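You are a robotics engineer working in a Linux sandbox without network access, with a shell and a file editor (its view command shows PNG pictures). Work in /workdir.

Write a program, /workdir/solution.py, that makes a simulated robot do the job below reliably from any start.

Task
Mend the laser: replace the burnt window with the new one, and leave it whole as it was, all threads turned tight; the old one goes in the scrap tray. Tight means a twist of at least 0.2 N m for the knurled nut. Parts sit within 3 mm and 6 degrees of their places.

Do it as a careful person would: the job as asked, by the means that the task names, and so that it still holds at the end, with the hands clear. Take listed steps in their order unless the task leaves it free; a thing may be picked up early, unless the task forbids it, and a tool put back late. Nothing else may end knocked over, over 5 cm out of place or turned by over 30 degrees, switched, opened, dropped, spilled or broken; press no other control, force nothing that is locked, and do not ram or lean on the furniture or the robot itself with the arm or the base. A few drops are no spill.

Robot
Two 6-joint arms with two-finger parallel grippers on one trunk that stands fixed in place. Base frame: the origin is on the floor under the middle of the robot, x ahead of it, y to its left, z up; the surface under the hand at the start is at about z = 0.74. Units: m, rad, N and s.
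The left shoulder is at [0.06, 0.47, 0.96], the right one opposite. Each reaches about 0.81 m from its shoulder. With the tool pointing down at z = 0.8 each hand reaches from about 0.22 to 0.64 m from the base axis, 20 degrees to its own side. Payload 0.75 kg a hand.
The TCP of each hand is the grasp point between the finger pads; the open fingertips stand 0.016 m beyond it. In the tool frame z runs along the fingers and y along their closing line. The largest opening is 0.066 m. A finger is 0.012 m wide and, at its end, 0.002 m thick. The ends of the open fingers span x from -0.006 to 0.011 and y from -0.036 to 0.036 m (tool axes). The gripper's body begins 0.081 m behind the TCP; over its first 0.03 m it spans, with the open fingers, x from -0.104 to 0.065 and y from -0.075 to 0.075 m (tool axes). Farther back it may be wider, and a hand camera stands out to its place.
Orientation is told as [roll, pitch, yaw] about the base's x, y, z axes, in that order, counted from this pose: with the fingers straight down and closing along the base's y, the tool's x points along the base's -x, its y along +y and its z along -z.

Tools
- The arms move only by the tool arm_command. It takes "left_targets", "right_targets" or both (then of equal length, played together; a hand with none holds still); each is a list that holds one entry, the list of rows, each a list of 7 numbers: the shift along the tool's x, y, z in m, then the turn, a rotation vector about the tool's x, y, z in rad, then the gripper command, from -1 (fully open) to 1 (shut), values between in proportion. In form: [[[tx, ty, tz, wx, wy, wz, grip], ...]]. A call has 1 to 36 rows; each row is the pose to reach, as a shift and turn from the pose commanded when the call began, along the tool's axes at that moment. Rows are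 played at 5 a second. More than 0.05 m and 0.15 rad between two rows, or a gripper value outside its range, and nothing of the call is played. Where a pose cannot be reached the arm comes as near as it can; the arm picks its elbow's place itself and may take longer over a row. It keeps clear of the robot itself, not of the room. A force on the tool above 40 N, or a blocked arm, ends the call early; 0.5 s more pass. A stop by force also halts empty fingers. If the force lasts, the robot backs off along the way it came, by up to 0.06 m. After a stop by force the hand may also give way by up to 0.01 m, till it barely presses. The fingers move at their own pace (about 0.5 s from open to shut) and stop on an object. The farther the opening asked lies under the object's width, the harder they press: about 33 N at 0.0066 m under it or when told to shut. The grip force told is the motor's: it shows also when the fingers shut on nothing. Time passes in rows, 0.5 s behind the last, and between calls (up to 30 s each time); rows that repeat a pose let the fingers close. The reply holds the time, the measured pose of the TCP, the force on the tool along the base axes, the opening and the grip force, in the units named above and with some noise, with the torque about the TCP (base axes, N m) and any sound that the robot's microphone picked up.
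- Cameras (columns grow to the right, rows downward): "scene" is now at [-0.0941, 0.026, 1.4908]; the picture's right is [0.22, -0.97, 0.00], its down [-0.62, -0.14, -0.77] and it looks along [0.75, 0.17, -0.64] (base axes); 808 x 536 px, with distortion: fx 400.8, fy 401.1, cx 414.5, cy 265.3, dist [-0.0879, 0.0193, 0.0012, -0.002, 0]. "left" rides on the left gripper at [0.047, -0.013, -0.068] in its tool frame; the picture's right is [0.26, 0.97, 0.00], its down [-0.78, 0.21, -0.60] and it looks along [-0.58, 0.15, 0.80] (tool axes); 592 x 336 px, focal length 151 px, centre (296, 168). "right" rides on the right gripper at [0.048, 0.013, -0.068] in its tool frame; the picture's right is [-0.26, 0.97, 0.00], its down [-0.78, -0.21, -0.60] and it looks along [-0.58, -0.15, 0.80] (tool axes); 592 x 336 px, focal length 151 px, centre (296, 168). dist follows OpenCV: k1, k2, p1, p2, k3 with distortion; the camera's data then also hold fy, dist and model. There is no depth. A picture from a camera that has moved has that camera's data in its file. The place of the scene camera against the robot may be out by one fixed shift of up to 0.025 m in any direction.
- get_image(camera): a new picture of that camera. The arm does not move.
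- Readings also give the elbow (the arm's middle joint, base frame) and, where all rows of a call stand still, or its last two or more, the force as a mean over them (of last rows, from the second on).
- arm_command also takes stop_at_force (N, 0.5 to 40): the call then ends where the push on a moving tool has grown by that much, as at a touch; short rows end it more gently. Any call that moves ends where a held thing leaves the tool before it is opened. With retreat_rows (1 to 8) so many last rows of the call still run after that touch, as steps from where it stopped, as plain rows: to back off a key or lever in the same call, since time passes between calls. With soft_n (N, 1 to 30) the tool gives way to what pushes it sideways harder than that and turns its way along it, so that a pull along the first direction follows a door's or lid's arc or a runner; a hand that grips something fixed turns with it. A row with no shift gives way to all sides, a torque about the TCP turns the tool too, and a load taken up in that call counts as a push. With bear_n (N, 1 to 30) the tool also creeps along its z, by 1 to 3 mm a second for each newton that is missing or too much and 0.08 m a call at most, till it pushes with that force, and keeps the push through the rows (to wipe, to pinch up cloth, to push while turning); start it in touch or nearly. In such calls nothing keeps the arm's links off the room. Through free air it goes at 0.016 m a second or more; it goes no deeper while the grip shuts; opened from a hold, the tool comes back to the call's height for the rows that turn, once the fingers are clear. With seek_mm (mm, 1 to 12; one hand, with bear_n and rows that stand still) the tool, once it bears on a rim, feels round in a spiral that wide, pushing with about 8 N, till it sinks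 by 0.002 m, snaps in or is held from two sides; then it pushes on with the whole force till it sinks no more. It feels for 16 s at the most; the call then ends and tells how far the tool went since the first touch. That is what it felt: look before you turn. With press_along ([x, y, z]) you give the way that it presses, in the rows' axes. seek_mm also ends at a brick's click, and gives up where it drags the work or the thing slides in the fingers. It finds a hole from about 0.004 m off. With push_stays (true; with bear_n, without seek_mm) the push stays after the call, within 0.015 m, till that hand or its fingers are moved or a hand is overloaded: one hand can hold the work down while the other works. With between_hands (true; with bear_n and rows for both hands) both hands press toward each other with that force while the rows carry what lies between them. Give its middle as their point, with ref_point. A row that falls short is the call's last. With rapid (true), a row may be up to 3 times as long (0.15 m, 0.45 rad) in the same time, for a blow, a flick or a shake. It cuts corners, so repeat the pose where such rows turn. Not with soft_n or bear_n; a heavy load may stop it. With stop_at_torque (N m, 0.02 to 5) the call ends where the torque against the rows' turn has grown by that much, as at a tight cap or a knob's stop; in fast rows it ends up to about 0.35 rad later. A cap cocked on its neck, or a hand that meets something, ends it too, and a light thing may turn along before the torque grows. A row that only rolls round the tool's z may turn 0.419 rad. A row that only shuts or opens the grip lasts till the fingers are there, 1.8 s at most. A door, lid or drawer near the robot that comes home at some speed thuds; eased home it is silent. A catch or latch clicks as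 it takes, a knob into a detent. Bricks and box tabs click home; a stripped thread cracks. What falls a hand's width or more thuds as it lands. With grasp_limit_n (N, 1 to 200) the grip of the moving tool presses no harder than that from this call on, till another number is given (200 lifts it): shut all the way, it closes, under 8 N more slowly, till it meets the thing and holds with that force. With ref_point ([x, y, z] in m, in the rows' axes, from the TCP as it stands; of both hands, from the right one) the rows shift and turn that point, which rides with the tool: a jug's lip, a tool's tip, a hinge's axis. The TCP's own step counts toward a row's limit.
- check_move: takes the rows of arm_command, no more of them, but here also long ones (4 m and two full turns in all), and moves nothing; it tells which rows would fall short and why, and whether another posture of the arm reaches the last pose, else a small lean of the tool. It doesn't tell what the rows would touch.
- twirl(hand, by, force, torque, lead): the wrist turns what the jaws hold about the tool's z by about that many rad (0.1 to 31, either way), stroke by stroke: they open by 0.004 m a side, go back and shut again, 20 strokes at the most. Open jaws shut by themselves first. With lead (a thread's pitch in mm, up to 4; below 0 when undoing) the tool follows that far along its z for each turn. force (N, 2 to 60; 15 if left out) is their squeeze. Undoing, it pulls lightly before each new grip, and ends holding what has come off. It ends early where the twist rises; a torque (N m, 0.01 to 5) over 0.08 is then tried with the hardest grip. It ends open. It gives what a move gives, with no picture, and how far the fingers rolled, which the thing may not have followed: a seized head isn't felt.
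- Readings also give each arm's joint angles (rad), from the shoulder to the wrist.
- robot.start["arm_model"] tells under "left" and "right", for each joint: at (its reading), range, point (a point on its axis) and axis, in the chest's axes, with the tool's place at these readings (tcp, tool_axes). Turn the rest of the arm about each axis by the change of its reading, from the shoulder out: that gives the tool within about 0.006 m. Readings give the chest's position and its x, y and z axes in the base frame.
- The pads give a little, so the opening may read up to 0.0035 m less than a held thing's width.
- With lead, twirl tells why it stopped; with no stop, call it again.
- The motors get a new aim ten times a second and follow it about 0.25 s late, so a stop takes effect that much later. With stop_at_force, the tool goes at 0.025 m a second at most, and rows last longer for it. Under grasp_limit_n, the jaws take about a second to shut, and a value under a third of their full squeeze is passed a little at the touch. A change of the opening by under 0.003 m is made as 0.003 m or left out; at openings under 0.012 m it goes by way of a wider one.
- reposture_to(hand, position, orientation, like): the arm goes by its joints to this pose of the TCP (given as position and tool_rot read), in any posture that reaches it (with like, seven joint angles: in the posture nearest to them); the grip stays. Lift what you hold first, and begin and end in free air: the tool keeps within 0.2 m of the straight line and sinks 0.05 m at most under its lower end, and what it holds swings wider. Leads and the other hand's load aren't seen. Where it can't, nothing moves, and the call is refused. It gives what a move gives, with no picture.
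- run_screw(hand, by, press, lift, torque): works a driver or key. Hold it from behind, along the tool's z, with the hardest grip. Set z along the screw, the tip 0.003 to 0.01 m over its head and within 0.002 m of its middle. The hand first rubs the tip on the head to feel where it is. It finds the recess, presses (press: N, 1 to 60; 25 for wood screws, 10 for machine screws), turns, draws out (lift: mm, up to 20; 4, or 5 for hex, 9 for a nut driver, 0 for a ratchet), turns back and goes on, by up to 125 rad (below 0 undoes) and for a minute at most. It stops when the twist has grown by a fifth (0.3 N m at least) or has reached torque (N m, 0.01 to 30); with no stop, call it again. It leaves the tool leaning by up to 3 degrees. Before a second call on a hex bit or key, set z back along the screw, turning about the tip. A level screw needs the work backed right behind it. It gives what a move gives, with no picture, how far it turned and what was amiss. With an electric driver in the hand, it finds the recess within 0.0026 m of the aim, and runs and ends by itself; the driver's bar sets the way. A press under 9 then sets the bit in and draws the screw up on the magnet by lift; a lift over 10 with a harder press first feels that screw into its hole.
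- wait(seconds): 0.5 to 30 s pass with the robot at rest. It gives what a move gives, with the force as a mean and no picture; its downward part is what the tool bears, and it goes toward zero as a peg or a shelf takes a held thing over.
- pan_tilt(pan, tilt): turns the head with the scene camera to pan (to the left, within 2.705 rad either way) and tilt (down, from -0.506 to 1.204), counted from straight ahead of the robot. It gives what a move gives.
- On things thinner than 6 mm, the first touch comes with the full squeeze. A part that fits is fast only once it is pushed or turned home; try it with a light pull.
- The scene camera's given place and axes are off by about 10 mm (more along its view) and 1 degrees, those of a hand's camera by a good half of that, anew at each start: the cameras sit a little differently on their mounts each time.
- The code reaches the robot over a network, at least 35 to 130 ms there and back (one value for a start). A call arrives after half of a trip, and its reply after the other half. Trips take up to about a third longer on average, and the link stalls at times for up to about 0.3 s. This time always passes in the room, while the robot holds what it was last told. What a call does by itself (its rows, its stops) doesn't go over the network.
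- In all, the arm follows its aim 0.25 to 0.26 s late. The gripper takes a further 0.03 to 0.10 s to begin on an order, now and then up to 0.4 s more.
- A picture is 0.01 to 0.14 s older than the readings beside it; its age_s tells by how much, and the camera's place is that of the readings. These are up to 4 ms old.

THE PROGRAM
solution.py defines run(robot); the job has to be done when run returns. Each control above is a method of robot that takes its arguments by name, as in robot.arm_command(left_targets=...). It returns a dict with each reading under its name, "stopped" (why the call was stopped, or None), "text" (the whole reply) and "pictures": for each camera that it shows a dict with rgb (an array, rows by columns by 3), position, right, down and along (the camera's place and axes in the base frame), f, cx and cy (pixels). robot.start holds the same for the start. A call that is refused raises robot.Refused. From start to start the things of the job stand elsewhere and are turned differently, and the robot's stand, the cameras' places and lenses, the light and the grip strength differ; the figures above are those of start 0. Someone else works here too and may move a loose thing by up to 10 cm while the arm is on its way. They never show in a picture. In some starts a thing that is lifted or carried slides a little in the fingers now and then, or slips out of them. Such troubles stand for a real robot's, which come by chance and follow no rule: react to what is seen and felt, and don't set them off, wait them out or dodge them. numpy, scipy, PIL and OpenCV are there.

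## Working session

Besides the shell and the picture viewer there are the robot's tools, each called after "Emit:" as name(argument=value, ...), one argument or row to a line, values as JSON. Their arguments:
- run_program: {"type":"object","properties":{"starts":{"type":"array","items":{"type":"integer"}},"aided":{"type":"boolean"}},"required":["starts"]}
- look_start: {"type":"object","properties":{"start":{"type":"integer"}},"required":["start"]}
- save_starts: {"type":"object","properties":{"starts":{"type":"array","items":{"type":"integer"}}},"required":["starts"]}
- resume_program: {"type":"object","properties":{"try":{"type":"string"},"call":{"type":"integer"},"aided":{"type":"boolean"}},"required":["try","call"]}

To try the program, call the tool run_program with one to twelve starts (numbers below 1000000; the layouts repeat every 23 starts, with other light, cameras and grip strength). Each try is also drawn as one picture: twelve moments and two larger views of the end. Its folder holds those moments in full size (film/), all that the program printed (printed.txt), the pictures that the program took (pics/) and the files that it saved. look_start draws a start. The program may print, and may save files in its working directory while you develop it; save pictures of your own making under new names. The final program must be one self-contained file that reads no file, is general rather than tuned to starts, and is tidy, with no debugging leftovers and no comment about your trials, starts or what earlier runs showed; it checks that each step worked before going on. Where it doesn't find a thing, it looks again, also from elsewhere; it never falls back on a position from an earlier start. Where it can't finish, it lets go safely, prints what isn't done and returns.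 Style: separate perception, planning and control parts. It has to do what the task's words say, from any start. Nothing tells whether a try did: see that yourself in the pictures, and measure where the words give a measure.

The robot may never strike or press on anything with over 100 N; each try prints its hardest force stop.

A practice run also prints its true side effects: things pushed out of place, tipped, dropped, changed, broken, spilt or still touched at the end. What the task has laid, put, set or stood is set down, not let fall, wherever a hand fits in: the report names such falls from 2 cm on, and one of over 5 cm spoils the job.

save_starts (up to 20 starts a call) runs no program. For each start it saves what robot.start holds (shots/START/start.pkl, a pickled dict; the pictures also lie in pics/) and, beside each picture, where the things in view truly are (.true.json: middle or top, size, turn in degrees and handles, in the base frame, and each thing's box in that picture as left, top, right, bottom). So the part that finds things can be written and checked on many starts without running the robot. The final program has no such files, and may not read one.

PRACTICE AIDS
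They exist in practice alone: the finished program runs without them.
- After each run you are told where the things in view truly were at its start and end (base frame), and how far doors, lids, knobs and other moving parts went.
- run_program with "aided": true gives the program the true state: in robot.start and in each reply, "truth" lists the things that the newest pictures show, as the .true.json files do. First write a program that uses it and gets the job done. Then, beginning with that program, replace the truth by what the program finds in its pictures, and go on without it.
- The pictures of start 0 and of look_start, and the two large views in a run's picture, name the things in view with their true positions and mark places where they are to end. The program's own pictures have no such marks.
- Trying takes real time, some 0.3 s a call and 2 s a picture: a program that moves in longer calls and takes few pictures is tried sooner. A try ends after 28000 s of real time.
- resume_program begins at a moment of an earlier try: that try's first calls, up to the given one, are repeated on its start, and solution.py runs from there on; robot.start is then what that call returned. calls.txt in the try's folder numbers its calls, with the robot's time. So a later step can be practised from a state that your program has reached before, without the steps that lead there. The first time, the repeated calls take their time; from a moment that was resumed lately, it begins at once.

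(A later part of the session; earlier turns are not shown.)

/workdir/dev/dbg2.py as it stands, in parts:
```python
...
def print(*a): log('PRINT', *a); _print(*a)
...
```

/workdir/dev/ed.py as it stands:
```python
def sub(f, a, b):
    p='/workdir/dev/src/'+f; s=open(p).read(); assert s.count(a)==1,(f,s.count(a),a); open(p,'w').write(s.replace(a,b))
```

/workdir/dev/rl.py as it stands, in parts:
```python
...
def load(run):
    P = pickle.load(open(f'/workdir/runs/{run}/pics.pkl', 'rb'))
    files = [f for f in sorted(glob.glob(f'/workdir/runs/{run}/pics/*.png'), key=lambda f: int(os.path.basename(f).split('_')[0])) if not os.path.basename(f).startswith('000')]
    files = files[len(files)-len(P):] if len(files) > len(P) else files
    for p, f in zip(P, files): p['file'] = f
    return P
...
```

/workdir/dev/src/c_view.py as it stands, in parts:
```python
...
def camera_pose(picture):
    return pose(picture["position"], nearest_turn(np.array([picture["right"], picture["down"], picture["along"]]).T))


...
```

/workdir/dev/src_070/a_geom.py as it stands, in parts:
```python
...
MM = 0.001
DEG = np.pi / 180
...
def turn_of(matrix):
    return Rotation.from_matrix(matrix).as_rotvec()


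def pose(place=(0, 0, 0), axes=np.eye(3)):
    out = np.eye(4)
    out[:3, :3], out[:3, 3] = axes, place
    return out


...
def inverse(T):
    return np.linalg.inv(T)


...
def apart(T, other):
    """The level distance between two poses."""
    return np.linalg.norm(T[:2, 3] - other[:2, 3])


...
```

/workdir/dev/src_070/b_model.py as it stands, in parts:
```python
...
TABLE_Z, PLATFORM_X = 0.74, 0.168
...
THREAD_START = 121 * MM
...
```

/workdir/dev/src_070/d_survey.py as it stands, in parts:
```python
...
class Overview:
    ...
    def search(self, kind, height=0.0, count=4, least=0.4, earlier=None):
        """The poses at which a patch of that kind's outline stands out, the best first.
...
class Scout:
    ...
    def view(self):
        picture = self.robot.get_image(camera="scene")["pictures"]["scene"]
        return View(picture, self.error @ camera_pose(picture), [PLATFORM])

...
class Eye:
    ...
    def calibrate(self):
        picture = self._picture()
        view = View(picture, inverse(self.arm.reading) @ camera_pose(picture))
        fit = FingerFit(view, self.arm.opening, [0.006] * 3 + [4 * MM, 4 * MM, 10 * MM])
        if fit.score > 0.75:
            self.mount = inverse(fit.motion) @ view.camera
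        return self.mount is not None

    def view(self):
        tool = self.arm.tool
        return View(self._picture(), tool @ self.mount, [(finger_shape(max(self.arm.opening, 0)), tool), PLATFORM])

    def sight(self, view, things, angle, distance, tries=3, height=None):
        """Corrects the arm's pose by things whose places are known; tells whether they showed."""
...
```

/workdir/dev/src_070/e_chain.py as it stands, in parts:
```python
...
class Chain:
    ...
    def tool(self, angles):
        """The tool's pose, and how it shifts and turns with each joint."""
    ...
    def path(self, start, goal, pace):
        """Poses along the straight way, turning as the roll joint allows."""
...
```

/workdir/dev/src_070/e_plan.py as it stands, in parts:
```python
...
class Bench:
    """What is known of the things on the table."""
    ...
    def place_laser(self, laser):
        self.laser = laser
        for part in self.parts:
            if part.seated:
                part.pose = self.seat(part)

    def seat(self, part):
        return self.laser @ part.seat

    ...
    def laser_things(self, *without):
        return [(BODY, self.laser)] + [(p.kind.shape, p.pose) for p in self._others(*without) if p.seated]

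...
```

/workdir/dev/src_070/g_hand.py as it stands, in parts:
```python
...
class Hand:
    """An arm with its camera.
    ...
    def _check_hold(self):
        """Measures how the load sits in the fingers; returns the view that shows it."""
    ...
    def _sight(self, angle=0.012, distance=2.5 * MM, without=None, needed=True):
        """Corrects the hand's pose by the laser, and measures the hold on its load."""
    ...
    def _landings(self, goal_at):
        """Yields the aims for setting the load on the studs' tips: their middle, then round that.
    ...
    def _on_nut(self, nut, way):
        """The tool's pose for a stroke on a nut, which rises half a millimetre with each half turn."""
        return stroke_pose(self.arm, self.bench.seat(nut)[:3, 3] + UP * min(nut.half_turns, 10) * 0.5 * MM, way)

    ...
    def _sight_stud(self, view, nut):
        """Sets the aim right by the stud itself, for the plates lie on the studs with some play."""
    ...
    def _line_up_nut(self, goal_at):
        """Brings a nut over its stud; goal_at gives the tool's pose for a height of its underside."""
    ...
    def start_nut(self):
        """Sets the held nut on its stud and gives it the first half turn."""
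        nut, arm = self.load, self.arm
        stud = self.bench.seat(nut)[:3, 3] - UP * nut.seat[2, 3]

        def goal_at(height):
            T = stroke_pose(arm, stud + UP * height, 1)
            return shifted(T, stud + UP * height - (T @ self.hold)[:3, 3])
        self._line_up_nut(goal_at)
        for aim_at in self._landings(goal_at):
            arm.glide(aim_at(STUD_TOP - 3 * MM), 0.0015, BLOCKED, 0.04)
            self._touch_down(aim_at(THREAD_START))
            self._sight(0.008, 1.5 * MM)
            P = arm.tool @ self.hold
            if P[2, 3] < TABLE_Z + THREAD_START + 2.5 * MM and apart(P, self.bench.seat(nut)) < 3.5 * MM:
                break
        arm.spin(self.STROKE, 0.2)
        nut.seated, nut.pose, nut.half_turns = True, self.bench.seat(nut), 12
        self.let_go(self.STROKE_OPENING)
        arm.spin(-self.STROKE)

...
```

```bash
cd /workdir; cat dev/dbg2.py; cat dev/src/b_model.py | sed -n 1,165p
```

```text
def _wrap(cls, name, show):
    f = getattr(cls, name)
    def g(self, *a, **k):
        n = SPY[0].n
        try: r = f(self, *a, **k)
        except Trouble as e:
            if not getattr(e, 'told', 0): e.told = 1; log(f'!! TROUBLE in {name}: {e}')
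            raise
        try: s = show(self, r, SPY[0].n-n, *a, **k)
        except Exception as e: s = f'SHOWFAIL {name} {e}'
        if s: log(s)
        return r
    setattr(cls, name, g)
SPY = []
def _tr(part=None):
    return [(t['name'][:4], (np.array(t['centre'])*1000).round().tolist(), t['yaw'], t['tilt']) for t in SPY[0].truth or [] if 'centre' in t and (part is None or t['name'].split()[-1] == part.name.split()[-1])]
_P = lambda T: None if T is None else f'{T[:3,3]*1000} {turn_of(T[:3,:3])/DEG}'
_wrap(Fit, '__init__', lambda s, r, n, *a, **k: f'   fit {s.score:.2f} {s.count} ' + ((lambda C: f'{turn_of(C[:3,:3])/DEG} {C[:3,3]*1000}')(inverse(s.pivot) @ s.motion @ s.pivot) if s.count else ''))
_wrap(Eye, 'sight', lambda s, r, n, *a, **k: f'  sight {r} twist {turn_of(s.arm.twist)/DEG} offset {s.arm.offset*1000}')
_wrap(Arm, 'settle', lambda s, r, n, g, *a, **k: f'  settle {r} {n} {gap(s.tool, g)[0]*1000} {gap(s.tool, g)[1]/DEG} st {s.chain.stretch(s.reading):.3f}')
_wrap(Hand, '_check_hold', lambda s, r, n, *a: f'  held {_P(s.arm.tool @ s.hold)} in {s.hold[:3,3]*1000} {_tr(s.load)}')
_wrap(Hand, '_sight', lambda s, r, n, *a, **k: s.load and f'  toseat {gap(s.bench.seat(s.load), s.arm.tool @ s.hold)[0]*1000} tilt {tilt_of(s.arm.tool @ s.hold)/DEG:.1f}')
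_follow = follow
def follow(view, part, *a):
    r = _follow(view, part, *a)
    if part.kind is TRAY: log(f'  tray {r} {_P(part.pose)}')
    return r
_wrap(Hand, '_find', lambda s, r, n, p, *a: f'  found {_P(p.pose)} {_tr(p)}')
_wrap(Hand, '_touch_down', lambda s, r, n, *a: f'  touch {r*1000:.1f} {n}')
_wrap(Hand, '_comes_free', lambda s, r, n, *a: f'  free {r} {n}')
_wrap(Hand, '_twist_home', lambda s, r, n, *a: f'  twist {r > 0.3} {n} {s.arm.twisting:.2f}')
_wrap(Hand, '_grip', lambda s, r, n, p, g, o: f'  grip {s.arm.opening*1000:.1f} {gap(s.arm.tool, g)[0]*1000} {n}')
_wrap(Hand, 'sees_seated', lambda s, r, n, *a: f'  seated {r}')
_wrap(Job, 'inspect', lambda s, r, n, p, g: f"= inspect {_P(g)} -> {r[0]:.2f} {_P(r[1])} {_tr(p)}")
_wrap(Job, 'search', lambda s, r, n, p, *a: f'= search {p.name} {_P(p.pose)} {_tr(p)}')
for _n in 'calibrate get_bearings topple drag shunt pick lay lay_in_tray lift_off put_on unscrew start_nut tighten'.split():
    _wrap(Hand, _n, lambda s, r, n, *a, _n=_n: f'= {_n} {s.arm.side} done in {n}')
FITS = []
_NAMES = {id(v): k for k, v in dict(BODY=BODY, NUT=NUT.shape, NOZZLE=NOZZLE.shape, BLOCK=BLOCK.shape, WINDOW=WINDOW.shape, TRAY=TRAY.shape, STUD_END=STUD_END, FALLEN_NUT=FALLEN_NUT).items()}
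def _raw(things): return [(_NAMES.get(id(sh)) or [(s.corners, s.planes) for s in sh if hasattr(s, 'planes')], T) for sh, T in things]
def _keep(s, r, n, *a, **k):
    if s.things:
        FITS.append(dict(n=SPY[0].n, camera=s.view.camera, screens=_raw(s.view.screens), things=_raw(s.things), pivot=s.pivot, doubt=s.doubt, tries=a[4] if len(a) > 4 else 4, score=s.score, motion=s.motion))
        pickle.dump(FITS, open('fits.pkl', 'wb'))
_wrap(Fit, '__init__', _keep)
def _dump(job, failed=False):
    b = job.bench
    state = dict(studs=[h.error_at_studs for h in job.hands], without=[p.without and job.steps[0][2] is p and cv2.imencode('.jpg', p.without.rgb, [cv2.IMWRITE_JPEG_QUALITY, 93])[1].tobytes() for p in b.parts], failed=failed, loads=[(h.load and b.parts.index(h.load), h.hold) for h in job.hands], steps=len(job.steps), laser=b.laser, bare=np.packbits(b.bare), error=job.scout.error, parts=[(p.pose, p.seated, p.half_turns) for p in b.parts],
                 hands=[(h.eye.mount, {k: getattr(h.arm, k) for k in 'twist offset order aim sag play grip mass'.split()}) for h in job.hands])
    import zlib, base64
    open(f'state{len(job.steps):02d}_{SPY[0].n}.py', 'w').write('STATE=' + repr(base64.b64encode(zlib.compress(pickle.dumps(state)))) + '\n')
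def _restore(job):
    import zlib, base64
    s = pickle.loads(zlib.decompress(base64.b64decode(STATE))); b = job.bench
    b.laser = s['laser']; b.bare = np.unpackbits(s['bare'])[:190*420].reshape(190, 420).astype(bool); job.scout.error = s['error']
    for p, v in zip(b.parts, s['parts']): p.pose, p.seated, p.half_turns = v
    for h, (m, d) in zip(job.hands, s['hands']): h.eye.mount = m; h.arm.__dict__.update(d); h.error_at_studs = s.get('studs', [0, 0])[h.sign < 0] or (h.arm.twist, h.arm.offset)
    job.steps[:] = job.steps[-s['steps']:]
    for h, (i, hold) in zip(job.hands, s.get('loads', ())): h.load, h.hold = i and b.parts[i], hold
    for p, w in zip(b.parts, s.get('without', ())):
        if w: v = job.scout.view(); p.without = View(dict(rgb=cv2.imdecode(np.frombuffer(w, np.uint8), 1), f=v.focal[0], fy=v.focal[1], cx=v.centre[0]+.5, cy=v.centre[1]+.5, dist=v.warp), v.camera)
    if s.get('failed'):
        name, step, part = job.steps[0]; first = [1]
        def again(part):
            if first: first.pop(); raise Trouble('resumed')
            return step(part)
        job.steps[0] = (name, again, part)
_recover = Job.recover
def _r2(job, part):
    h = job.hands[0]
    with suppress(Trouble): h.arm._play([h.arm.order], [h.arm.grip])
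    _dump(job, True); log(f'-- RECOVER state{len(job.steps):02d}_{SPY[0].n}')
    return _recover(job, part)
Job.recover = _r2
JOB = []
_persist = Job.persist
def _p2(job, name, step, part):
    h = job.hands[0]; h.arm._play([h.arm.order], [h.arm.grip])
    _dump(job); log(f'== STEP {job.steps[0][0]} t={SPY[0].last["time_s"]:.0f} real={time.time()-T0:.0f}')
    return _persist(job, name, step, part)
Job.persist = _p2
T0 = time.time()
if 'STATE' in globals(): Job.prepare = _restore
_print = print
def print(*a): log('PRINT', *a); _print(*a)
def run(robot):
    SPY.append(Spy(robot))
    JOB.append(Job(SPY[0]))
    try: (MAIN if 'MAIN' in globals() else Job.run)(JOB[0])
    except Exception:
        import traceback; t = traceback.format_exc(); log(t); _print('CRASH', t[-300:])
    log(f'== END real={time.time()-T0:.0f}')
# ======================================================================
# What the things look like. Each has its origin in the middle of its
# underside, z up and y along its length.
# ======================================================================

TABLE_Z, PLATFORM_X = 0.74, 0.168
STUD_Y, STUD_TOP = 48 * MM, 126 * MM
THREAD_START = 121 * MM
BODY_TOP, LASER_TOP = 80 * MM, 147 * MM
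PLATE_X, PLATE_Y = 22 * MM, 60 * MM
NUT_NECK, NUT_HEIGHT, NUT_RADIUS = 13 * MM, 25.6 * MM, 12.7 * MM
BASE_HALF, BASE_TOP = (49.2 * MM, 84.2 * MM), 9.6 * MM
TRAY_FLOOR = 4 * MM
FITTING_Y, FITTING_Z = 68.5 * MM, -7.4 * MM


def plate_shape(thickness, *extras):
    holes = [ring_marks((0, y, thickness), 4 * MM, 10) for y in (-STUD_Y, STUD_Y)]
    return [Box(PLATE_X, PLATE_Y, 0, thickness), Drawing(*holes), *extras]


def body_shape():
    label = np.array([(-25.5, -43.4, 43.4), (-25.5, 43.4, 43.4), (-25.5, 43.4, 69.8), (-25.5, -43.4, 69.8)]) * MM
    shape = [Box(*BASE_HALF, 0, BASE_TOP, (24, 36, 0)),
             Box(25.4 * MM, 60.3 * MM, BASE_TOP, BODY_TOP, (12, 26, 12)),
             Box(35.3 * MM, 44.4 * MM, BASE_TOP, 35.6 * MM, (14, 14, 3)),
             Drawing(*[line_marks(label[i - 1], label[i], (5, 20)[i % 2]) for i in range(4)])]
    shape += [Cone((x * 38.2 * MM, y * 75 * MM), BASE_TOP, 14.8 * MM, 4.2 * MM, counts=(8, 8, 1))
              for x in (-1, 1) for y in (-1, 1)]
    for y in (-STUD_Y, STUD_Y):
        shape += [Cone((0, y), BODY_TOP, STUD_TOP - 1.5 * MM, 3 * MM, counts=(6, 6, 10)),
                  Cone((0, y), STUD_TOP - 1.5 * MM, STUD_TOP, 3 * MM, 1.8 * MM, counts=(6, 6, 1))]
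    return shape


PLATFORM = ([Hull(grid((-0.3, PLATFORM_X), (-0.6, 0.6), (0.5, 0.86)), 0)], np.eye(4))
BODY = body_shape()
STUD_END = [Cone((0, 0), 0, 9.5 * MM, 3 * MM, counts=(10, 10, 8)),
            Cone((0, 0), 9.5 * MM, 11 * MM, 3 * MM, 1.8 * MM, counts=(1, 14, 1))]
BODY_BULK = BODY[:3] + [Hull(grid((-4 * MM, 4 * MM), (y - 4 * MM, y + 4 * MM), (BODY_TOP, STUD_TOP)), 0)
                        for y in (-STUD_Y, STUD_Y)]


# How well colours match; they come as redness, blueness and brightness against the table.
def red(colours):
    return ramp(colours[..., 0] + colours[..., 1], 0.4, 0.7) * ramp(colours[..., 0], 0.3, 0.5)


def copper(colours):
    return ramp(colours[..., 0], 0.1, 0.25) * ramp(colours[..., 1], -0.03, -0.15)


def brass(colours):
    return ramp(colours[..., 0], 0.38, 0.28) * ramp(colours[..., 1], -0.35, -0.55)


def blue(colours):
    return ramp(colours[..., 1] - colours[..., 0], 0.45, 0.8)


def glassy(colours):
    return ramp(colours[..., 0], -0.15, -0.22)


def grey(colours):
    steel = ramp(colours[..., 1] - colours[..., 0], 0.08, 0.17) * ramp(colours[..., 2], -1.4, -0.9)
    return steel * (1 - blue(colours)) * (1 - glassy(colours))


def bare(colours):
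    return (abs(colours[..., 0]) < 0.09) & (abs(colours[..., 1]) < 0.09)


# bulk: hulls that enclose it; half: half the outline; level: the height at which its colour is looked
# for; width: what the fingers read on it; tips: how far over its underside the fingertips hold it.
Kind = namedtuple("Kind", "shape bulk colour half height level mass width tips")
NUT = Kind([Cone((0, 0), 0, NUT_NECK, 6.7 * MM, counts=(20, 1, 4)),
            Cone((0, 0), NUT_NECK, 24.9 * MM, NUT_RADIUS, counts=(24, 40, 4)),
            Cone((0, 0), 24.9 * MM, NUT_HEIGHT, NUT_RADIUS, 12 * MM, counts=(1, 40, 1))],
           [Box(NUT_RADIUS, NUT_RADIUS, 0, NUT_HEIGHT)],
           grey, (NUT_RADIUS, NUT_RADIUS), NUT_HEIGHT, 19 * MM, 0.05, 24.3 * MM, 12 * MM)
# The marks of a nut spread evenly, and its bore, to tell which way up it lies.
FALLEN_NUT = [Cone((0, 0), 0, NUT_NECK, 6.7 * MM, counts=(16, 10, 6)), Cone((0, 0), NUT_NECK, 25.3 * MM, NUT_RADIUS),
              Drawing(ring_marks((0, 0, 0), 2.8 * MM, 10))]
NOZZLE = Kind(plate_shape(7.2 * MM, Cone((0, 0), 7.2 * MM, 35.2 * MM, 16 * MM, 6.7 * MM)),
              [Box(PLATE_X, PLATE_Y, 0, 7.2 * MM), Box(16 * MM, 16 * MM, 0, 35.2 * MM)],
              copper, (PLATE_X, PLATE_Y), 35.2 * MM, 5 * MM, 0.5, 43.5 * MM, 2.5 * MM)
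BLOCK = Kind(plate_shape(14.8 * MM, Drawing(ring_marks((0, 0, 14.8 * MM), 13 * MM, 16))),
             [Box(PLATE_X, PLATE_Y + 11 * MM, 0, 14.8 * MM)],
             grey, (PLATE_X, PLATE_Y), 14.8 * MM, 8 * MM, 0.25, 43.5 * MM, 4.5 * MM)
WINDOW = Kind(plate_shape(13 * MM, Drawing(ring_marks((0, 0, 13 * MM), 14.5 * MM, 16))),
              [Box(PLATE_X, PLATE_Y, 0, 13 * MM)],
              blue, (PLATE_X, PLATE_Y), 13 * MM, 7 * MM, 0.2, 43.5 * MM, 5 * MM)
TRAY = Kind([Box(57 * MM, 87 * MM, 0, 30 * MM, (20, 30, 0))],
            [Hull(grid(xs, ys, (0, 30)) * MM, 0) for side in (-1, 1)
             for xs, ys in (((50 * side, 57 * side), (-87, 87)), ((-57, 57), (80 * side, 87 * side)))],
            red, (57 * MM, 87 * MM), 30 * MM, 15 * MM, 0, 0, 0)
# The tilt at which a nut rests on the rims of its neck and its head.
PROPPED = 1.13
NUT_CORNERS = np.vstack([ring_marks((0, 0, z), radius, 24)[0] for z, radius in
                         ((0, 6.7 * MM), (NUT_NECK, NUT_RADIUS), (NUT_HEIGHT, NUT_RADIUS))])


def thickness(kind):
    return kind.shape[0].corners[:, 2].max()


def lowest(kind, T):
    """The height of the lowest point of a part."""
    return carry(T, kind.shape[0].corners if kind is not NUT else NUT_CORNERS)[:, 2].min()


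def upright(T):
    return T[2, 2] > 0.9


def on_edge(T):
    return abs(T[2, 0]) > 0.8


def resting(kind, spin):
    """The pose of a part that is turned by spin and rests on z = 0, its middle over the origin."""
    T = pose(axes=turn(spin))
    return shifted(T, (*-kind.level * T[:2, 2], -lowest(kind, T)))


# A finger in the tool frame, y counted outward from its pad: the two corners
# of its end, then points on its far edge and on its back.
FINGER = np.array([(8.3, 0.5, 16.5), (-1.3, 0.1, 15.3), (-25.6, 6.7, -51.8), (18.7, 25.8, -37.9)]) * MM
FINGER_BLADE = np.vstack([FINGER, np.array([(18.7, 2, -37.9), (-25.6, 30, -51.8)]) * MM])
FINGER_ROOT = np.array([(x, y, z) for y in (3, 31) for x, z in
                        ((16, -30), (25, -36), (25, -50), (5, -85), (-30, -85), (-27, -52))]) * MM
FINGERTIP = np.array([3.5, 0, 16]) * MM
# The near face of the gripper's body: its rail, the bracket that crosses it, and the camera.
LENS = np.array([47, 0, -68]) * MM
PALM = np.vstack([grid(np.linspace(-28, 28, 7), np.linspace(-75, 75, 19), [-81]) * MM,
                  grid(np.linspace(-104, 65, 22), np.linspace(-28, 28, 7), [-81]) * MM,
                  grid((-10, 10), (-25, 0, 25), [0]) * MM + LENS])


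def finger_shape(opening):
    return [Hull((part + (0, opening / 2, 0)) * (1, side, 1), 1.2 * MM)
            for part in (FINGER_BLADE, FINGER_ROOT) for side in (-1, 1)]


@lru_cache(maxsize=None)
def finger_points(opening):
    """Points spread over both fingers."""
    pairs = np.array([pair for part in (FINGER_BLADE, FINGER_ROOT) for pair in itertools.combinations(part, 2)])
    points = np.vstack([pairs[:, 0] + share * (pairs[:, 1] - pairs[:, 0]) for share in np.linspace(0, 1, 6)])
    return np.vstack([(points + (0, opening / 2, 0)) * (1, side, 1) for side in (-1, 1)])


def finger_marks(opening):
    """Marks on the fingers' outline; the tangents run with the dark side on one hand."""
    edges = []
    for side in (-1, 1):
        corner = (FINGER + (0, opening / 2, 0)) * (1, side, 1)
        for i, j, count, begin, end in ((0, 1, 5, 0.2, 0.8), (1, 2, 24, 0.04, 0.9), (3, 0, 16, 0.3, 0.95)):
            run = corner[j] - corner[i]
            points, tangents = line_marks(corner[i] + begin * run, corner[i] + end * run, count)
            edges.append((points, tangents * side))
    return [np.vstack(part) for part in zip(*edges)]
```

```bash
cd /workdir; cat > /tmp/land.py <<'E'
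import glob,re,numpy as np
np.set_printoptions(precision=1,suppress=True,linewidth=200)
acc=[];rej=[]
for f in sorted(glob.glob('runs/06[0-7]_*/log.txt')+glob.glob('runs/05[5-8]_*/log.txt')):
    L=open(f).read().split('\n'); cur=None
    for i,l in enumerate(L):
        if l.startswith('== STEP screw'): cur=[]
        elif l.startswith('== STEP'): cur=None
        if cur is None: continue
        if l.startswith('= pick'): cur=[]
        if l.startswith('  touch'):
            t=float(l.split()[1])
            z=[float(x) for x in re.search(r' p\[([^\]]*)\]',L[i-1]).group(1).split()] if ' p[' in L[i-1] else None
            for k in range(i+1,min(i+12,len(L))):
                if L[k].startswith('  held'): h=[float(x) for x in re.search(r'in \[([^\]]*)\]',L[k]).group(1).split()]
                if L[k].startswith('  toseat'):
                    v=[float(x) for x in re.search(r'\[([^\]]*)\]',L[k]).group(1).split()]
                    cur.append((round(v[2]-6,1),round(np.hypot(*v[:2]),1),t,z and z[2],h[2])); break
        if l.startswith('= start_nut') or 'TROUBLE in start_nut' in l:
            if l.startswith('=') and cur: acc.append(cur[-1]); rej+=cur[:-1]
            else: rej+=cur
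            if len(cur)>1: print(f[5:17], 'OK ' if l[0]=='=' else 'BAD', cur)
            cur=[]
a=np.array([x[0] for x in acc]); r=np.array([x[0] for x in rej])
print(len(a),np.percentile(a,[0,5,25,50,75,95,100])); print(len(r),np.sort(r))
print('holds',np.percentile([x[4] for x in acc],[0,5,25,50,75,95,100]))
E
python3 /tmp/land.py | cut -c1-330; grep -n "seat" dev/src/e_plan.py | head -20
```

```text
055_start354 OK  [(6.3, np.float64(1.9), 5.9, 896.2, 26.2), (1.1, np.float64(0.8), 1.2, 891.1, 26.2)]
055_start355 OK  [(5.2, np.float64(1.4), 5.3, 895.6, 28.5), (4.9, np.float64(0.4), 4.6, 895.0, 28.4), (0.4, np.float64(0.7), 0.8, 890.9, 28.5)]
055_start355 OK  [(5.1, np.float64(1.7), 5.2, 892.6, 25.3), (0.4, np.float64(0.6), 0.2, 887.7, 25.1)]
055_start358 OK  [(5.0, np.float64(1.3), 4.9, 895.5, 25.6), (5.1, np.float64(1.2), 4.9, 895.4, 25.4), (0.0, np.float64(0.5), 0.1, 890.4, 25.3)]
055_start358 OK  [(5.7, np.float64(2.1), 5.3, 894.3, 29.2), (1.1, np.float64(1.5), 0.9, 889.5, 29.3)]
055_start361 OK  [(6.0, np.float64(1.5), 5.4, 893.2, 27.7), (0.7, np.float64(1.0), 1.0, 888.2, 28.0)]
056_start366 OK  [(4.6, np.float64(1.2), 4.5, 895.3, 27.7), (-0.2, np.float64(0.2), -0.5, 890.2, 27.9)]
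056_start368 OK  [(5.5, np.float64(1.8), 5.0, 895.9, 27.7), (5.4, np.float64(1.1), 5.6, 896.0, 27.7), (5.4, np.float64(1.0), 5.4, 896.0, 27.6), (0.1, np.float64(0.3), 0.3, 890.9, 27.6)]
056_start369 OK  [(5.0, np.float64(1.3), 5.1, 892.6, 26.3), (0.1, np.float64(0.2), -0.1, 887.5, 26.1)]
056_start370 OK  [(3.2, np.float64(0.6), 1.9, 886.5, 23.5), (0.9, np.float64(0.5), 0.6, 883.9, 23.6)]
056_start371 OK  [(5.8, np.float64(1.4), 4.8, 897.5, 28.5), (5.4, np.float64(1.1), 5.6, 897.3, 28.8), (5.9, np.float64(1.1), 5.5, 897.4, 28.3), (6.1, np.float64(1.8), 5.9, 897.4, 28.2), (0.4, np.float64(0.6), 1.0, 892.3, 28.8)]
056_start374 OK  [(6.6, np.float64(1.7), 5.9, 893.0, 26.6), (7.3, np.float64(1.7), 6.4, 892.8, 26.1), (1.5, np.float64(1.8), 2.1, 887.7, 26.6)]
056_start376 OK  [(6.0, np.float64(2.1), 5.6, 890.9, 25.9), (1.2, np.float64(0.7), 1.1, 886.0, 25.6)]
058_start377 OK  [(5.7, np.float64(1.7), 5.8, 895.5, 28.5), (1.1, np.float64(1.1), 0.8, 890.6, 28.6)]
058_start378 OK  [(5.0, np.float64(0.1), 4.3, 893.9, 26.7), (5.6, np.float64(1.4), 5.4, 894.3, 26.8), (0.9, np.float64(1.4), 0.6, 889.3, 26.7)]
058_start378 OK  [(5.1, np.float64(1.7), 4.9, 895.8, 27.8), (0.2, np.float64(1.3), 0.1, 890.8, 27.8)]
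058_start382 OK  [(6.2, np.float64(2.2), 5.3, 893.3, 27.2), (9.9, np.float64(1.0), 10.7, 897.8, 28.1), (1.1, np.float64(1.4), 0.8, 888.7, 28.1)]
058_start383 OK  [(5.0, np.float64(2.2), 4.5, 896.2, 28.8), (1.5, np.float64(0.3), 1.5, 892.7, 28.6)]
058_start383 OK  [(6.1, np.float64(2.0), 6.1, 891.0, 27.2), (0.8, np.float64(1.1), 0.6, 885.5, 27.0)]
058_start384 OK  [(5.5, np.float64(1.3), 6.1, 893.7, 27.4), (5.3, np.float64(0.4), 5.2, 893.4, 27.4), (5.7, np.float64(0.9), 5.4, 893.6, 27.3), (5.6, np.float64(0.7), 5.5, 893.4, 27.4), (0.9, np.float64(1.9), 0.6, 888.4, 27.0)]
058_start387 OK  [(6.4, np.float64(1.6), 5.7, 892.2, 25.4), (6.6, np.float64(1.0), 6.9, 892.7, 25.5), (2.1, np.float64(0.5), 1.9, 888.0, 25.4)]
058_start387 OK  [(5.4, np.float64(1.2), 5.8, 894.2, 27.1), (0.0, np.float64(0.8), -0.1, 888.7, 27.1)]
060_start389 OK  [(5.3, np.float64(1.6), 5.0, 893.9, 26.5), (0.4, np.float64(0.4), 0.3, 888.9, 26.5)]
060_start394 OK  [(4.8, np.float64(0.6), 4.7, 894.1, 25.5), (0.8, np.float64(0.4), 0.1, 889.4, 25.2)]
060_start394 OK  [(5.5, np.float64(1.1), 5.3, 891.8, 25.7), (0.9, np.float64(0.2), 0.5, 886.8, 25.4)]
060_start395 OK  [(6.0, np.float64(1.5), 5.4, 894.2, 25.1), (0.8, np.float64(0.7), 0.9, 889.1, 25.4)]
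060_start396 OK  [(5.4, np.float64(1.6), 4.9, 894.2, 25.9), (0.4, np.float64(0.6), 0.3, 889.1, 25.7)]
060_start397 BAD [(6.5, np.float64(1.6), 6.2, 893.9, 26.4), (2.7, np.float64(0.1), 2.5, 890.0, 26.4), (2.5, np.float64(0.5), 2.0, 889.3, 26.2), (8.3, np.float64(2.1), 8.9, 895.7, 26.7), (4.5, np.float64(0.8), 4.3, 891.7, 26.3), (8.0, np.float64(1.8), 7.7, 895.0, 26.3), (3.0, np.float64(0.6), 2.6, 889.6, 26.2), (7.2, np.float64(2
060_start399 OK  [(4.8, np.float64(1.3), 5.0, 887.3, 22.4), (0.9, np.float64(0.4), 0.4, 882.9, 22.5)]
060_start400 OK  [(5.0, np.float64(1.6), 4.4, 898.9, 30.2), (5.7, np.float64(0.6), 5.5, 899.4, 30.1), (0.6, np.float64(0.8), 0.4, 894.1, 30.1)]
060_start400 OK  [(5.7, np.float64(1.1), 5.4, 891.7, 25.8), (0.7, np.float64(1.4), 0.3, 886.3, 25.5)]
061_start390 OK  [(5.8, np.float64(1.3), 5.7, 890.2, 24.7), (5.2, np.float64(1.0), 5.3, 889.7, 24.8), (0.4, np.float64(0.7), 0.7, 885.2, 24.8)]
061_start390 OK  [(6.0, np.float64(2.5), 5.8, 894.8, 29.3), (6.1, np.float64(1.3), 6.1, 894.9, 29.3), (1.4, np.float64(0.3), 0.8, 889.6, 28.8)]
062_start402 OK  [(5.0, np.float64(0.5), 5.1, 893.6, 25.5), (0.7, np.float64(0.6), 0.7, 889.3, 25.5)]
062_start403 OK  [(5.7, np.float64(1.1), 5.9, 893.0, 25.1), (5.9, np.float64(1.8), 5.8, 893.1, 25.1), (0.7, np.float64(0.9), 0.8, 888.0, 25.0)]
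062_start403 OK  [(5.2, np.float64(1.6), 5.0, 889.8, 25.7), (5.5, np.float64(1.8), 5.5, 890.1, 25.6), (0.8, np.float64(0.4), 0.3, 884.9, 25.2)]
062_start404 OK  [(4.1, np.float64(0.4), 3.5, 898.8, 30.2), (0.2, np.float64(0.4), -0.1, 894.6, 30.1)]
062_start404 OK  [(4.6, np.float64(0.9), 4.3, 890.4, 26.5), (4.4, np.float64(2.5), 4.7, 890.5, 26.6), (1.0, np.float64(0.7), 0.9, 887.0, 26.4)]
062_start407 OK  [(5.2, np.float64(1.8), 5.2, 894.9, 28.8), (5.4, np.float64(0.6), 5.1, 894.8, 28.8), (5.7, np.float64(1.3), 5.6, 895.0, 28.7), (5.9, np.float64(1.0), 5.7, 895.0, 28.8), (1.6, np.float64(2.2), 2.1, 891.2, 29.0)]
062_start408 OK  [(5.6, np.float64(1.9), 5.2, 893.7, 25.5), (0.7, np.float64(0.5), 0.5, 888.6, 25.5)]
062_start411 OK  [(4.9, np.float64(1.3), 4.1, 895.8, 29.1), (5.0, np.float64(1.1), 5.0, 895.9, 29.0), (4.8, np.float64(1.2), 5.0, 895.9, 29.0), (5.0, np.float64(1.4), 5.0, 896.1, 29.1), (-0.2, np.float64(0.4), -0.1, 891.0, 28.8)]
062_start412 OK  [(6.7, np.float64(3.1), 6.1, 896.3, 26.6), (1.0, np.float64(1.7), 0.9, 890.5, 26.5)]
063_start407 OK  [(5.1, np.float64(0.6), 5.1, 892.2, 26.4), (5.2, np.float64(1.4), 5.2, 892.3, 26.3), (5.4, np.float64(1.6), 5.2, 892.3, 26.2), (5.6, np.float64(1.1), 5.5, 892.4, 26.2), (0.0, np.float64(2.4), 0.5, 887.3, 26.5)]
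065_start426 OK  [(6.1, np.float64(0.9), 6.7, 892.4, 23.8), (5.9, np.float64(1.2), 6.2, 892.5, 23.8), (6.0, np.float64(0.7), 5.9, 892.5, 23.9), (5.7, np.float64(1.7), 5.9, 892.4, 23.9), (0.8, np.float64(1.6), 0.8, 887.5, 23.9)]
065_start429 OK  [(4.6, np.float64(1.1), 4.2, 896.8, 28.3), (0.0, np.float64(0.7), -0.4, 891.8, 28.2)]
065_start430 OK  [(6.1, np.float64(1.5), 5.9, 889.5, 25.4), (1.3, np.float64(0.8), 1.0, 884.4, 25.3)]
065_start430 OK  [(5.9, np.float64(2.1), 5.6, 892.6, 26.3), (0.7, np.float64(0.1), 0.9, 887.6, 26.3)]
065_start431 OK  [(5.8, np.float64(2.2), 5.4, 895.5, 26.8), (0.8, np.float64(0.4), 0.6, 890.3, 26.8)]
065_start433 OK  [(5.9, np.float64(1.2), 5.6, 892.6, 24.9), (1.0, np.float64(1.2), 0.9, 887.6, 24.9)]
065_start433 OK  [(5.4, np.float64(2.0), 5.4, 893.5, 26.0), (5.6, np.float64(1.7), 5.4, 893.5, 25.8), (1.0, np.float64(0.5), 0.7, 888.6, 25.6)]
065_start434 OK  [(5.5, np.float64(1.6), 5.0, 893.9, 26.1), (0.7, np.float64(0.6), 0.6, 889.0, 26.0)]
065_start435 OK  [(5.8, np.float64(1.4), 4.9, 894.8, 26.7), (0.8, np.float64(0.4), 0.5, 889.5, 26.7)]
066_start440 OK  [(5.5, np.float64(1.4), 4.7, 896.7, 27.9), (5.9, np.float64(0.8), 5.9, 897.1, 28.0), (0.7, np.float64(0.8), 0.8, 892.0, 28.1)]
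066_start441 OK  [(7.6, np.float64(2.0), 5.9, 898.0, 26.5), (0.8, np.float64(0.7), 1.7, 892.1, 28.2)]
066_start445 OK  [(5.6, np.float64(3.3), 5.3, 892.8, 28.0), (0.9, np.float64(0.2), 0.5, 887.7, 27.9)]
066_start446 OK  [(5.5, np.float64(1.2), 5.1, 901.6, 31.3), (0.3, np.float64(0.7), 0.3, 896.4, 31.4)]
066_start446 OK  [(5.7, np.float64(1.3), 5.4, 892.5, 26.2), (0.7, np.float64(0.4), 0.6, 887.4, 26.0)]
066_start447 OK  [(5.7, np.float64(1.2), 5.2, 890.8, 24.4), (5.8, np.float64(1.4), 5.7, 890.8, 24.3), (1.1, np.float64(1.1), 0.5, 885.5, 24.0)]
066_start448 OK  [(4.6, np.float64(1.5), 4.8, 895.3, 28.2), (4.9, np.float64(1.3), 5.2, 895.9, 28.3), (-0.5, np.float64(0.3), -0.8, 890.2, 27.9)]
067_start449 OK  [(7.3, np.float64(2.3), 7.3, 894.7, 26.0), (0.3, np.float64(0.4), -0.0, 887.4, 26.0)]
067_start450 OK  [(5.6, np.float64(1.3), 5.2, 898.7, 28.7), (0.5, np.float64(0.9), 0.4, 893.5, 28.5)]
067_start452 OK  [(5.3, np.float64(1.2), 5.2, 895.6, 27.6), (5.4, np.float64(1.1), 5.4, 895.7, 27.6), (0.0, np.float64(0.6), 0.2, 890.5, 28.0)]
067_start452 OK  [(5.7, np.float64(2.1), 5.5, 897.1, 33.5), (5.5, np.float64(0.8), 5.2, 896.6, 33.3), (0.8, np.float64(1.6), 0.7, 891.8, 33.1)]
067_start456 OK  [(4.9, np.float64(1.3), 4.8, 892.3, 25.4), (0.3, np.float64(0.5), -0.2, 887.2, 25.3)]
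067_start457 OK  [(5.4, np.float64(1.4), 4.8, 895.6, 27.5), (0.9, np.float64(0.6), 0.2, 890.4, 27.3)]
067_start458 OK  [(4.5, np.float64(1.6), 4.4, 893.7, 26.5), (-0.5, np.float64(0.2), -0.7, 888.5, 26.6)]
067_start459 OK  [(5.4, np.float64(1.1), 5.1, 889.1, 24.8), (0.5, np.float64(0.7), 0.6, 884.3, 24.7)]
178 [-0.9 -0.1  0.3  0.7  1.   1.5  2.3]
113 [2.5 2.7 3.  3.2 4.1 4.4 4.5 4.5 4.6 4.6 4.6 4.6 4.8 4.8 4.8 4.9 4.9 4.9 4.9 5.  5.  5.  5.  5.  5.  5.  5.  5.1 5.1 5.1 5.1 5.2 5.2 5.2 5.2 5.2 5.3 5.3 5.3 5.4 5.4 5.4 5.4 5.4 5.4 5.4 5.4 5.4 5.4
 5.4 5.5 5.5 5.5 5.5 5.5 5.5 5.5 5.5 5.6 5.6 5.6 5.6 5.6 5.6 5.6 5.7 5.7 5.7 5.7 5.7 5.7 5.7 5.7 5.7 5.7 5.7 5.8 5.8 5.8 5.8 5.8 5.9 5.9 5.9 5.9 5.9 5.9 5.9 6.  6.  6.  6.  6.  6.1 6.1 6.1 6.1 6.1
 6.2 6.3 6.4 6.5 6.6 6.6 6.7 6.7 7.2 7.3 7.3 7.6 8.  8.3 9.9]
holds [22.5 24.  25.4 26.3 27.3 30.  33.1]
118:    pose is where it was last seen and seat its place on the laser; without is a
124:    def __init__(self, name, kind, seat=(0, 0, 0), seated=False, clean=False):
125:        self.name, self.kind, self.seat, self.seated, self.clean = name, kind, pose(seat), seated, clean
143:        self.burnt = Part("burnt window", WINDOW, (0, 0, BODY_TOP), seated=True)
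144:        self.block = Part("air jet block", BLOCK, (0, 0, 93 * MM), seated=True)
145:        self.nozzle = Part("nozzle", NOZZLE, (0, 0, 107.8 * MM), seated=True)
146:        self.nuts = [Part("left nut", NUT, (0, STUD_Y, 115 * MM), seated=True),
147:                     Part("right nut", NUT, (0, -STUD_Y, 115 * MM), seated=True)]
155:            if part.seated:
156:                part.pose = self.seat(part)
158:    def seat(self, part):
159:        return self.laser @ part.seat
161:    def seat_for(self, part, grip, arm):
162:        """The seat of a plate, turned end for end if the wrist would else lie on the far side."""
163:        return min((self.seat(part), self.seat(part) @ HALF_TURN), key=lambda P: arm.chain.stretch(P @ grip))
167:        return TABLE_Z + (LASER_TOP if self.nozzle.seated else STUD_TOP)
172:        return [part for part in self.parts if part.seated and part.kind is not NUT]
177:        return max([BODY_TOP] + [part.seat[2, 3] + thickness(part.kind) for part in self.plates])
183:        return [part for part in self._others(*without) if not part.seated]
186:        return [(BODY, self.laser)] + [(p.kind.shape, p.pose) for p in self._others(*without) if p.seated]
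```

Emit:
save_starts(
  starts=[466],
)

```text
shots/466: start.pkl, pics/000_scene.true.json, pics/000_right.true.json, pics/000_left.true.json
```

```bash
cd /workdir; cat > /tmp/r466.py <<'E'
exec(open('/workdir/dev/rl.py').read())
start=pickle.load(open('/workdir/shots/466/start.pkl','rb'))
fs=sorted(glob.glob('/workdir/runs/070_start466/pics/*_left.png'),key=lambda f:int(os.path.basename(f).split('_')[0]))
F={int(os.path.basename(f).split('_')[0]):f for f in fs}
class R:
    start=start; Refused=KeyError
    def get_image(s,camera): return dict(pictures={camera:s.p})
r=R(); b=Bench(); h=Hand(r,'left',b)
nom=inverse(h.arm.reading)@camera_pose(start['pictures']['left'])
def at(n,op):
    r.p=dict(json.load(open(F[n][:-3]+'json')),rgb=np.array(Image.open(F[n]).convert('RGB')))
    h.arm.reading=camera_pose(r.p)@inverse(nom); h.arm.opening=op
ns=sorted(F); at(ns[1],0.0661); print(ns[:4],h.eye.calibrate(), (inverse(nom)@h.eye.mount)[:3,3]*1000)
b.burnt.seated=False; b.new.seated=True
b.nuts[1].seated=False
b.place_laser(pose((0.493,0.11,0.74)))
nut=b.nuts[1]
at(653,0.05); 
for k in range(3):
    v=h.eye.view(); print(h.eye.sight(v,b.laser_things(),0.05,0.009,tries=20), h.arm.offset*1000, turn_of(h.arm.twist)/DEG)
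h.load=nut; T=h._on_nut(nut,1); h.hold=inverse(T)@b.seat(nut)
for n in [n for n in ns if 682<=n<=1076]:
    if 1030<n<1060: continue
    at(n,0.0243)
    big=n in (682,770,860,951,1061)
    try:
        if big:
            for k in range(2): h._check_hold()
            h._sight_stud(h._sight(0.02,4*MM),nut)
        else: h._sight(0.008,1.5*MM)
    except Trouble as e: print(n,e); continue
    P=h.arm.tool@h.hold
    print(n,'camz %.1f'%(r.p['position'][2]*1000),'rise %.1f'%((P[2,3]-TABLE_Z-THREAD_START)*1000),'apart %.1f'%(apart(P,b.seat(nut))*1000),'hold',h.hold[:3,3]*1000,'off',h.arm.offset*1000)
E
python3 /tmp/r466.py
```

```text
[0, 32, 51, 53] True [-1.25 -0.85 -0.4 ]
True [-2.45  0.27  0.33] [-2.32  0.16  3.5 ]
True [-2.48  0.29  0.39] [-2.32  0.16  3.52]
True [-2.44  0.28  0.35] [-2.32  0.18  3.54]
682 camz 990.6 rise 36.4 apart 1.8 hold [-0.17  1.68 27.19] off [-0.9   0.15  0.66]
688 camz 971.3 rise 16.9 apart 2.6 hold [-0.16  1.7  27.22] off [-1.05  0.19  0.58]
691 camz 964.1 rise 10.0 apart 0.5 hold [ 0.12  1.55 26.98] off [-0.84 -0.2   0.8 ]
695 camz 962.0 rise 8.0 apart 1.4 hold [ 0.05  1.65 27.01] off [-0.68 -0.14  0.84]
701 camz 959.8 rise 5.8 apart 1.8 hold [ 0.39  1.49 26.65] off [-0.96 -0.19  0.82]
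710 camz 955.7 rise 2.0 apart 1.6 hold [ 0.49  1.61 26.54] off [-1.   -0.02  0.98]
716 camz 960.0 rise 6.3 apart 2.7 hold [ 0.77  1.36 26.4 ] off [ 0.55 -0.2   0.73]
726 camz 956.5 rise 3.0 apart 1.7 hold [ 0.83  1.33 26.33] off [-0.55 -0.19  0.73]
731 camz 959.7 rise 6.2 apart 1.0 hold [ 0.56  1.6  26.69] off [-0.33  0.11  0.97]
743 camz 956.0 rise 2.2 apart 1.8 hold [ 0.76  1.44 26.51] off [-0.9   0.4   0.68]
755 camz 955.8 rise 2.4 apart 1.9 hold [ 0.9   1.25 26.45] off [-1.05  0.27  0.82]
764 camz 960.3 rise 6.9 apart 1.5 hold [ 0.96  1.16 26.48] off [-0.56 -0.01  0.95]
770 camz 983.5 rise 29.2 apart 2.3 hold [ 0.23  1.33 27.41] off [-0.43 -0.15  0.99]
772 camz 971.1 rise 17.0 apart 0.8 hold [ 0.44  1.29 27.28] off [-0.46 -0.14  0.77]
774 camz 962.8 rise 8.8 apart 1.2 hold [ 0.53  1.26 27.11] off [-0.46  0.23  1.07]
782 camz 960.5 rise 7.0 apart 1.2 hold [ 0.75  1.15 26.84] off [-0.62  0.04  1.04]
796 camz 955.9 rise 2.5 apart 0.8 hold [ 0.87  1.22 26.63] off [-0.52 -0.09  1.15]
802 camz 956.4 rise 2.8 apart 0.7 hold [ 0.95  1.04 26.56] off [-0.5  -0.25  0.9 ]
807 camz 960.0 rise 6.1 apart 2.3 hold [ 0.9   1.05 26.69] off [-0.04 -0.09  0.88]
819 camz 956.2 rise 2.3 apart 0.8 hold [ 0.93  1.12 26.86] off [-0.62 -0.3   0.99]
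825 camz 956.0 rise 2.7 apart 0.8 hold [ 1.25  0.85 26.51] off [-0.6  -0.22  1.04]
832 camz 959.7 rise 6.3 apart 2.7 hold [ 1.15  0.98 26.67] off [-0.44 -0.11  1.25]
840 camz 955.9 rise 2.8 apart 1.0 hold [ 1.32  0.92 26.53] off [-0.68  0.04  1.24]
853 camz 956.4 rise 3.0 apart 0.8 hold [ 1.32  0.96 26.73] off [-0.33 -0.04  1.16]
860 camz 981.3 rise 27.3 apart 1.8 hold [ 0.99  0.77 27.42] off [-0.19 -0.59  1.33]
863 camz 970.8 rise 16.9 apart 2.0 hold [ 1.1   0.78 27.39] off [-0.35 -0.13  1.22]
865 camz 966.6 rise 12.6 apart 0.9 hold [ 1.14  0.67 27.32] off [-0.06 -0.33  1.27]
877 camz 959.8 rise 5.5 apart 0.7 hold [ 1.    0.95 27.7 ] off [-0.02 -0.09  1.18]
888 camz 956.8 rise 2.7 apart 0.3 hold [ 1.61  0.69 27.48] off [ 0.01 -0.38  1.23]
897 camz 957.3 rise 3.0 apart 0.3 hold [ 1.61  0.78 27.47] off [-0.02 -0.6   1.15]
909 camz 960.3 rise 5.8 apart 4.0 hold [ 1.54  0.85 27.66] off [ 0.03 -0.4   1.12]
918 camz 957.4 rise 3.3 apart 0.9 hold [ 2.2   0.45 27.18] off [-0.11 -0.29  1.01]
924 camz 957.5 rise 3.5 apart 1.0 hold [ 2.48  0.34 27.1 ] off [ 0.12 -0.36  1.06]
931 camz 961.4 rise 7.1 apart 4.5 hold [ 2.43  0.39 27.33] off [-0.22 -0.58  0.71]
939 camz 957.4 rise 3.1 apart 1.4 hold [ 2.66  0.35 27.18] off [ 0.02 -0.42  0.86]
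944 camz 957.6 rise 3.6 apart 1.4 hold [ 2.98  0.13 27.06] off [ 0.09 -0.38  1.03]
951 camz 987.0 rise 32.0 apart 1.1 hold [ 2.33  0.29 27.87] off [ 0.1  -0.31  0.78]
954 camz 973.4 rise 18.7 apart 0.8 hold [ 2.4   0.3  27.85] off [-0.04  0.06  0.94]
958 camz 965.9 rise 11.9 apart 1.6 hold [ 2.62  0.23 27.56] off [-0.37  0.29  1.27]
965 camz 957.2 rise 3.3 apart 1.1 hold [ 2.85  0.23 27.11] off [-0.15  0.    1.02]
970 camz 960.9 rise 7.2 apart 1.5 hold [ 3.04  0.12 26.97] off [0.   0.4  1.14]
977 camz 957.1 rise 3.7 apart 1.2 hold [ 3.15  0.12 26.83] off [-0.1   0.16  1.21]
990 camz 961.8 rise 8.2 apart 3.5 hold [ 3.15  0.08 26.88] off [0.01 0.24 1.09]
995 camz 960.6 rise 7.0 apart 0.3 hold [ 3.06  0.14 26.93] off [-0.21  0.11  1.15]
1001 camz 957.6 rise 3.6 apart 0.9 hold [ 3.32  0.06 27.3 ] off [-0.15  0.09  1.13]
1009 camz 962.1 rise 8.1 apart 2.8 hold [ 3.41  0.01 27.28] off [ 0.17 -0.15  1.01]
1018 camz 957.3 rise 3.5 apart 1.5 hold [ 3.51 -0.04 27.31] off [-0.32 -0.11  1.22]
1023 camz 961.2 rise 7.5 apart 3.3 hold [ 3.56 -0.02 27.32] off [0.28 0.09 1.36]
1061 camz 991.4 rise 38.3 apart 0.5 hold [ 2.87  0.41 26.07] off [-0.01  0.42  0.75]
1065 camz 972.6 rise 20.2 apart 1.0 hold [ 3.22  0.29 25.75] off [0.   0.81 1.13]
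1067 camz 964.1 rise 12.8 apart 1.8 hold [ 3.72  0.1  25.23] off [-0.19  0.54  1.53]
1076 camz 954.2 rise 2.7 apart 2.5 hold [ 3.97 -0.01 25.16] off [-0.17  0.36  1.34]
```

```bash
cd /workdir; python3 - <<'E'
exec(open('dev/ed.py').read())
sub('g_hand.py','''        self._line_up_nut(goal_at)
        for aim_at in self._landings(goal_at):
''','''        self._line_up_nut(goal_at)
        leeway = 3.2 * MM
        for aim_at in self._landings(goal_at):
''')
sub('g_hand.py','''            if P[2, 3] < TABLE_Z + THREAD_START + 2.5 * MM and apart(P, self.bench.seat(nut)) < 3.5 * MM:
                break
''','''            over_thread = P[2, 3] - TABLE_Z - THREAD_START
            if over_thread < leeway and apart(P, self.bench.seat(nut)) < 3.5 * MM:
                break
            # A landing on the stud's tip also shows whether the heights are read too high.
            leeway = np.clip(over_thread - 3 * MM, leeway, 4 * MM)
''')
E
dev/mk.sh dev/dbg.py dev/dbg2.py; diff dev/src/g_hand.py dev/src_070/g_hand.py
for s in $(seq 437 459); do f=$(ls -d runs/06[67]_start$s 2>/dev/null); python3 - "$f" $s <<'E'
import sys,glob,pickle,zlib,base64
f=sorted(glob.glob(sys.argv[1]+'/state12_*.py'))
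d={};exec(open(f[0]).read(),d);s=pickle.loads(zlib.decompress(base64.b64decode(d['STATE'])))
print(int(sys.argv[2])%23, s['laser'][:2,3].round(2), end='; ')
E
done
```

```text
516d515
<         leeway = 3.2 * MM
522,523c521
<             over_thread = P[2, 3] - TABLE_Z - THREAD_START
<             if over_thread < leeway and apart(P, self.bench.seat(nut)) < 3.5 * MM:
---
>             if P[2, 3] < TABLE_Z + THREAD_START + 2.5 * MM and apart(P, self.bench.seat(nut)) < 3.5 * MM:
525,526d522
<             # A landing on the stud's tip also shows whether the heights are read too high.
<             leeway = np.clip(over_thread - 3 * MM, leeway, 4 * MM)
0 [0.44 0.01]; 1 [0.45 0.01]; 2 [0.44 0.01]; 3 [0.45 0.02]; 4 [0.44 0.02]; 5 [0.49 0.11]; 6 [0.49 0.11]; 7 [0.44 0.  ]; 8 [0.44 0.11]; 9 [0.44 0.01]; 10 [0.44 0.01]; 11 [0.44 0.01]; 12 [0.44 0.01]; 13 [0.44 0.02]; 14 [0.49 0.11]; 15 [0.44 0.02]; 16 [ 0.44 -0.  ]; 17 [0.45 0.02]; 18 [0.44 0.01]; 19 [0.45 0.01]; 20 [0.44 0.11]; 21 [0.49 0.11]; 22 [0.44 0.01]; 
```

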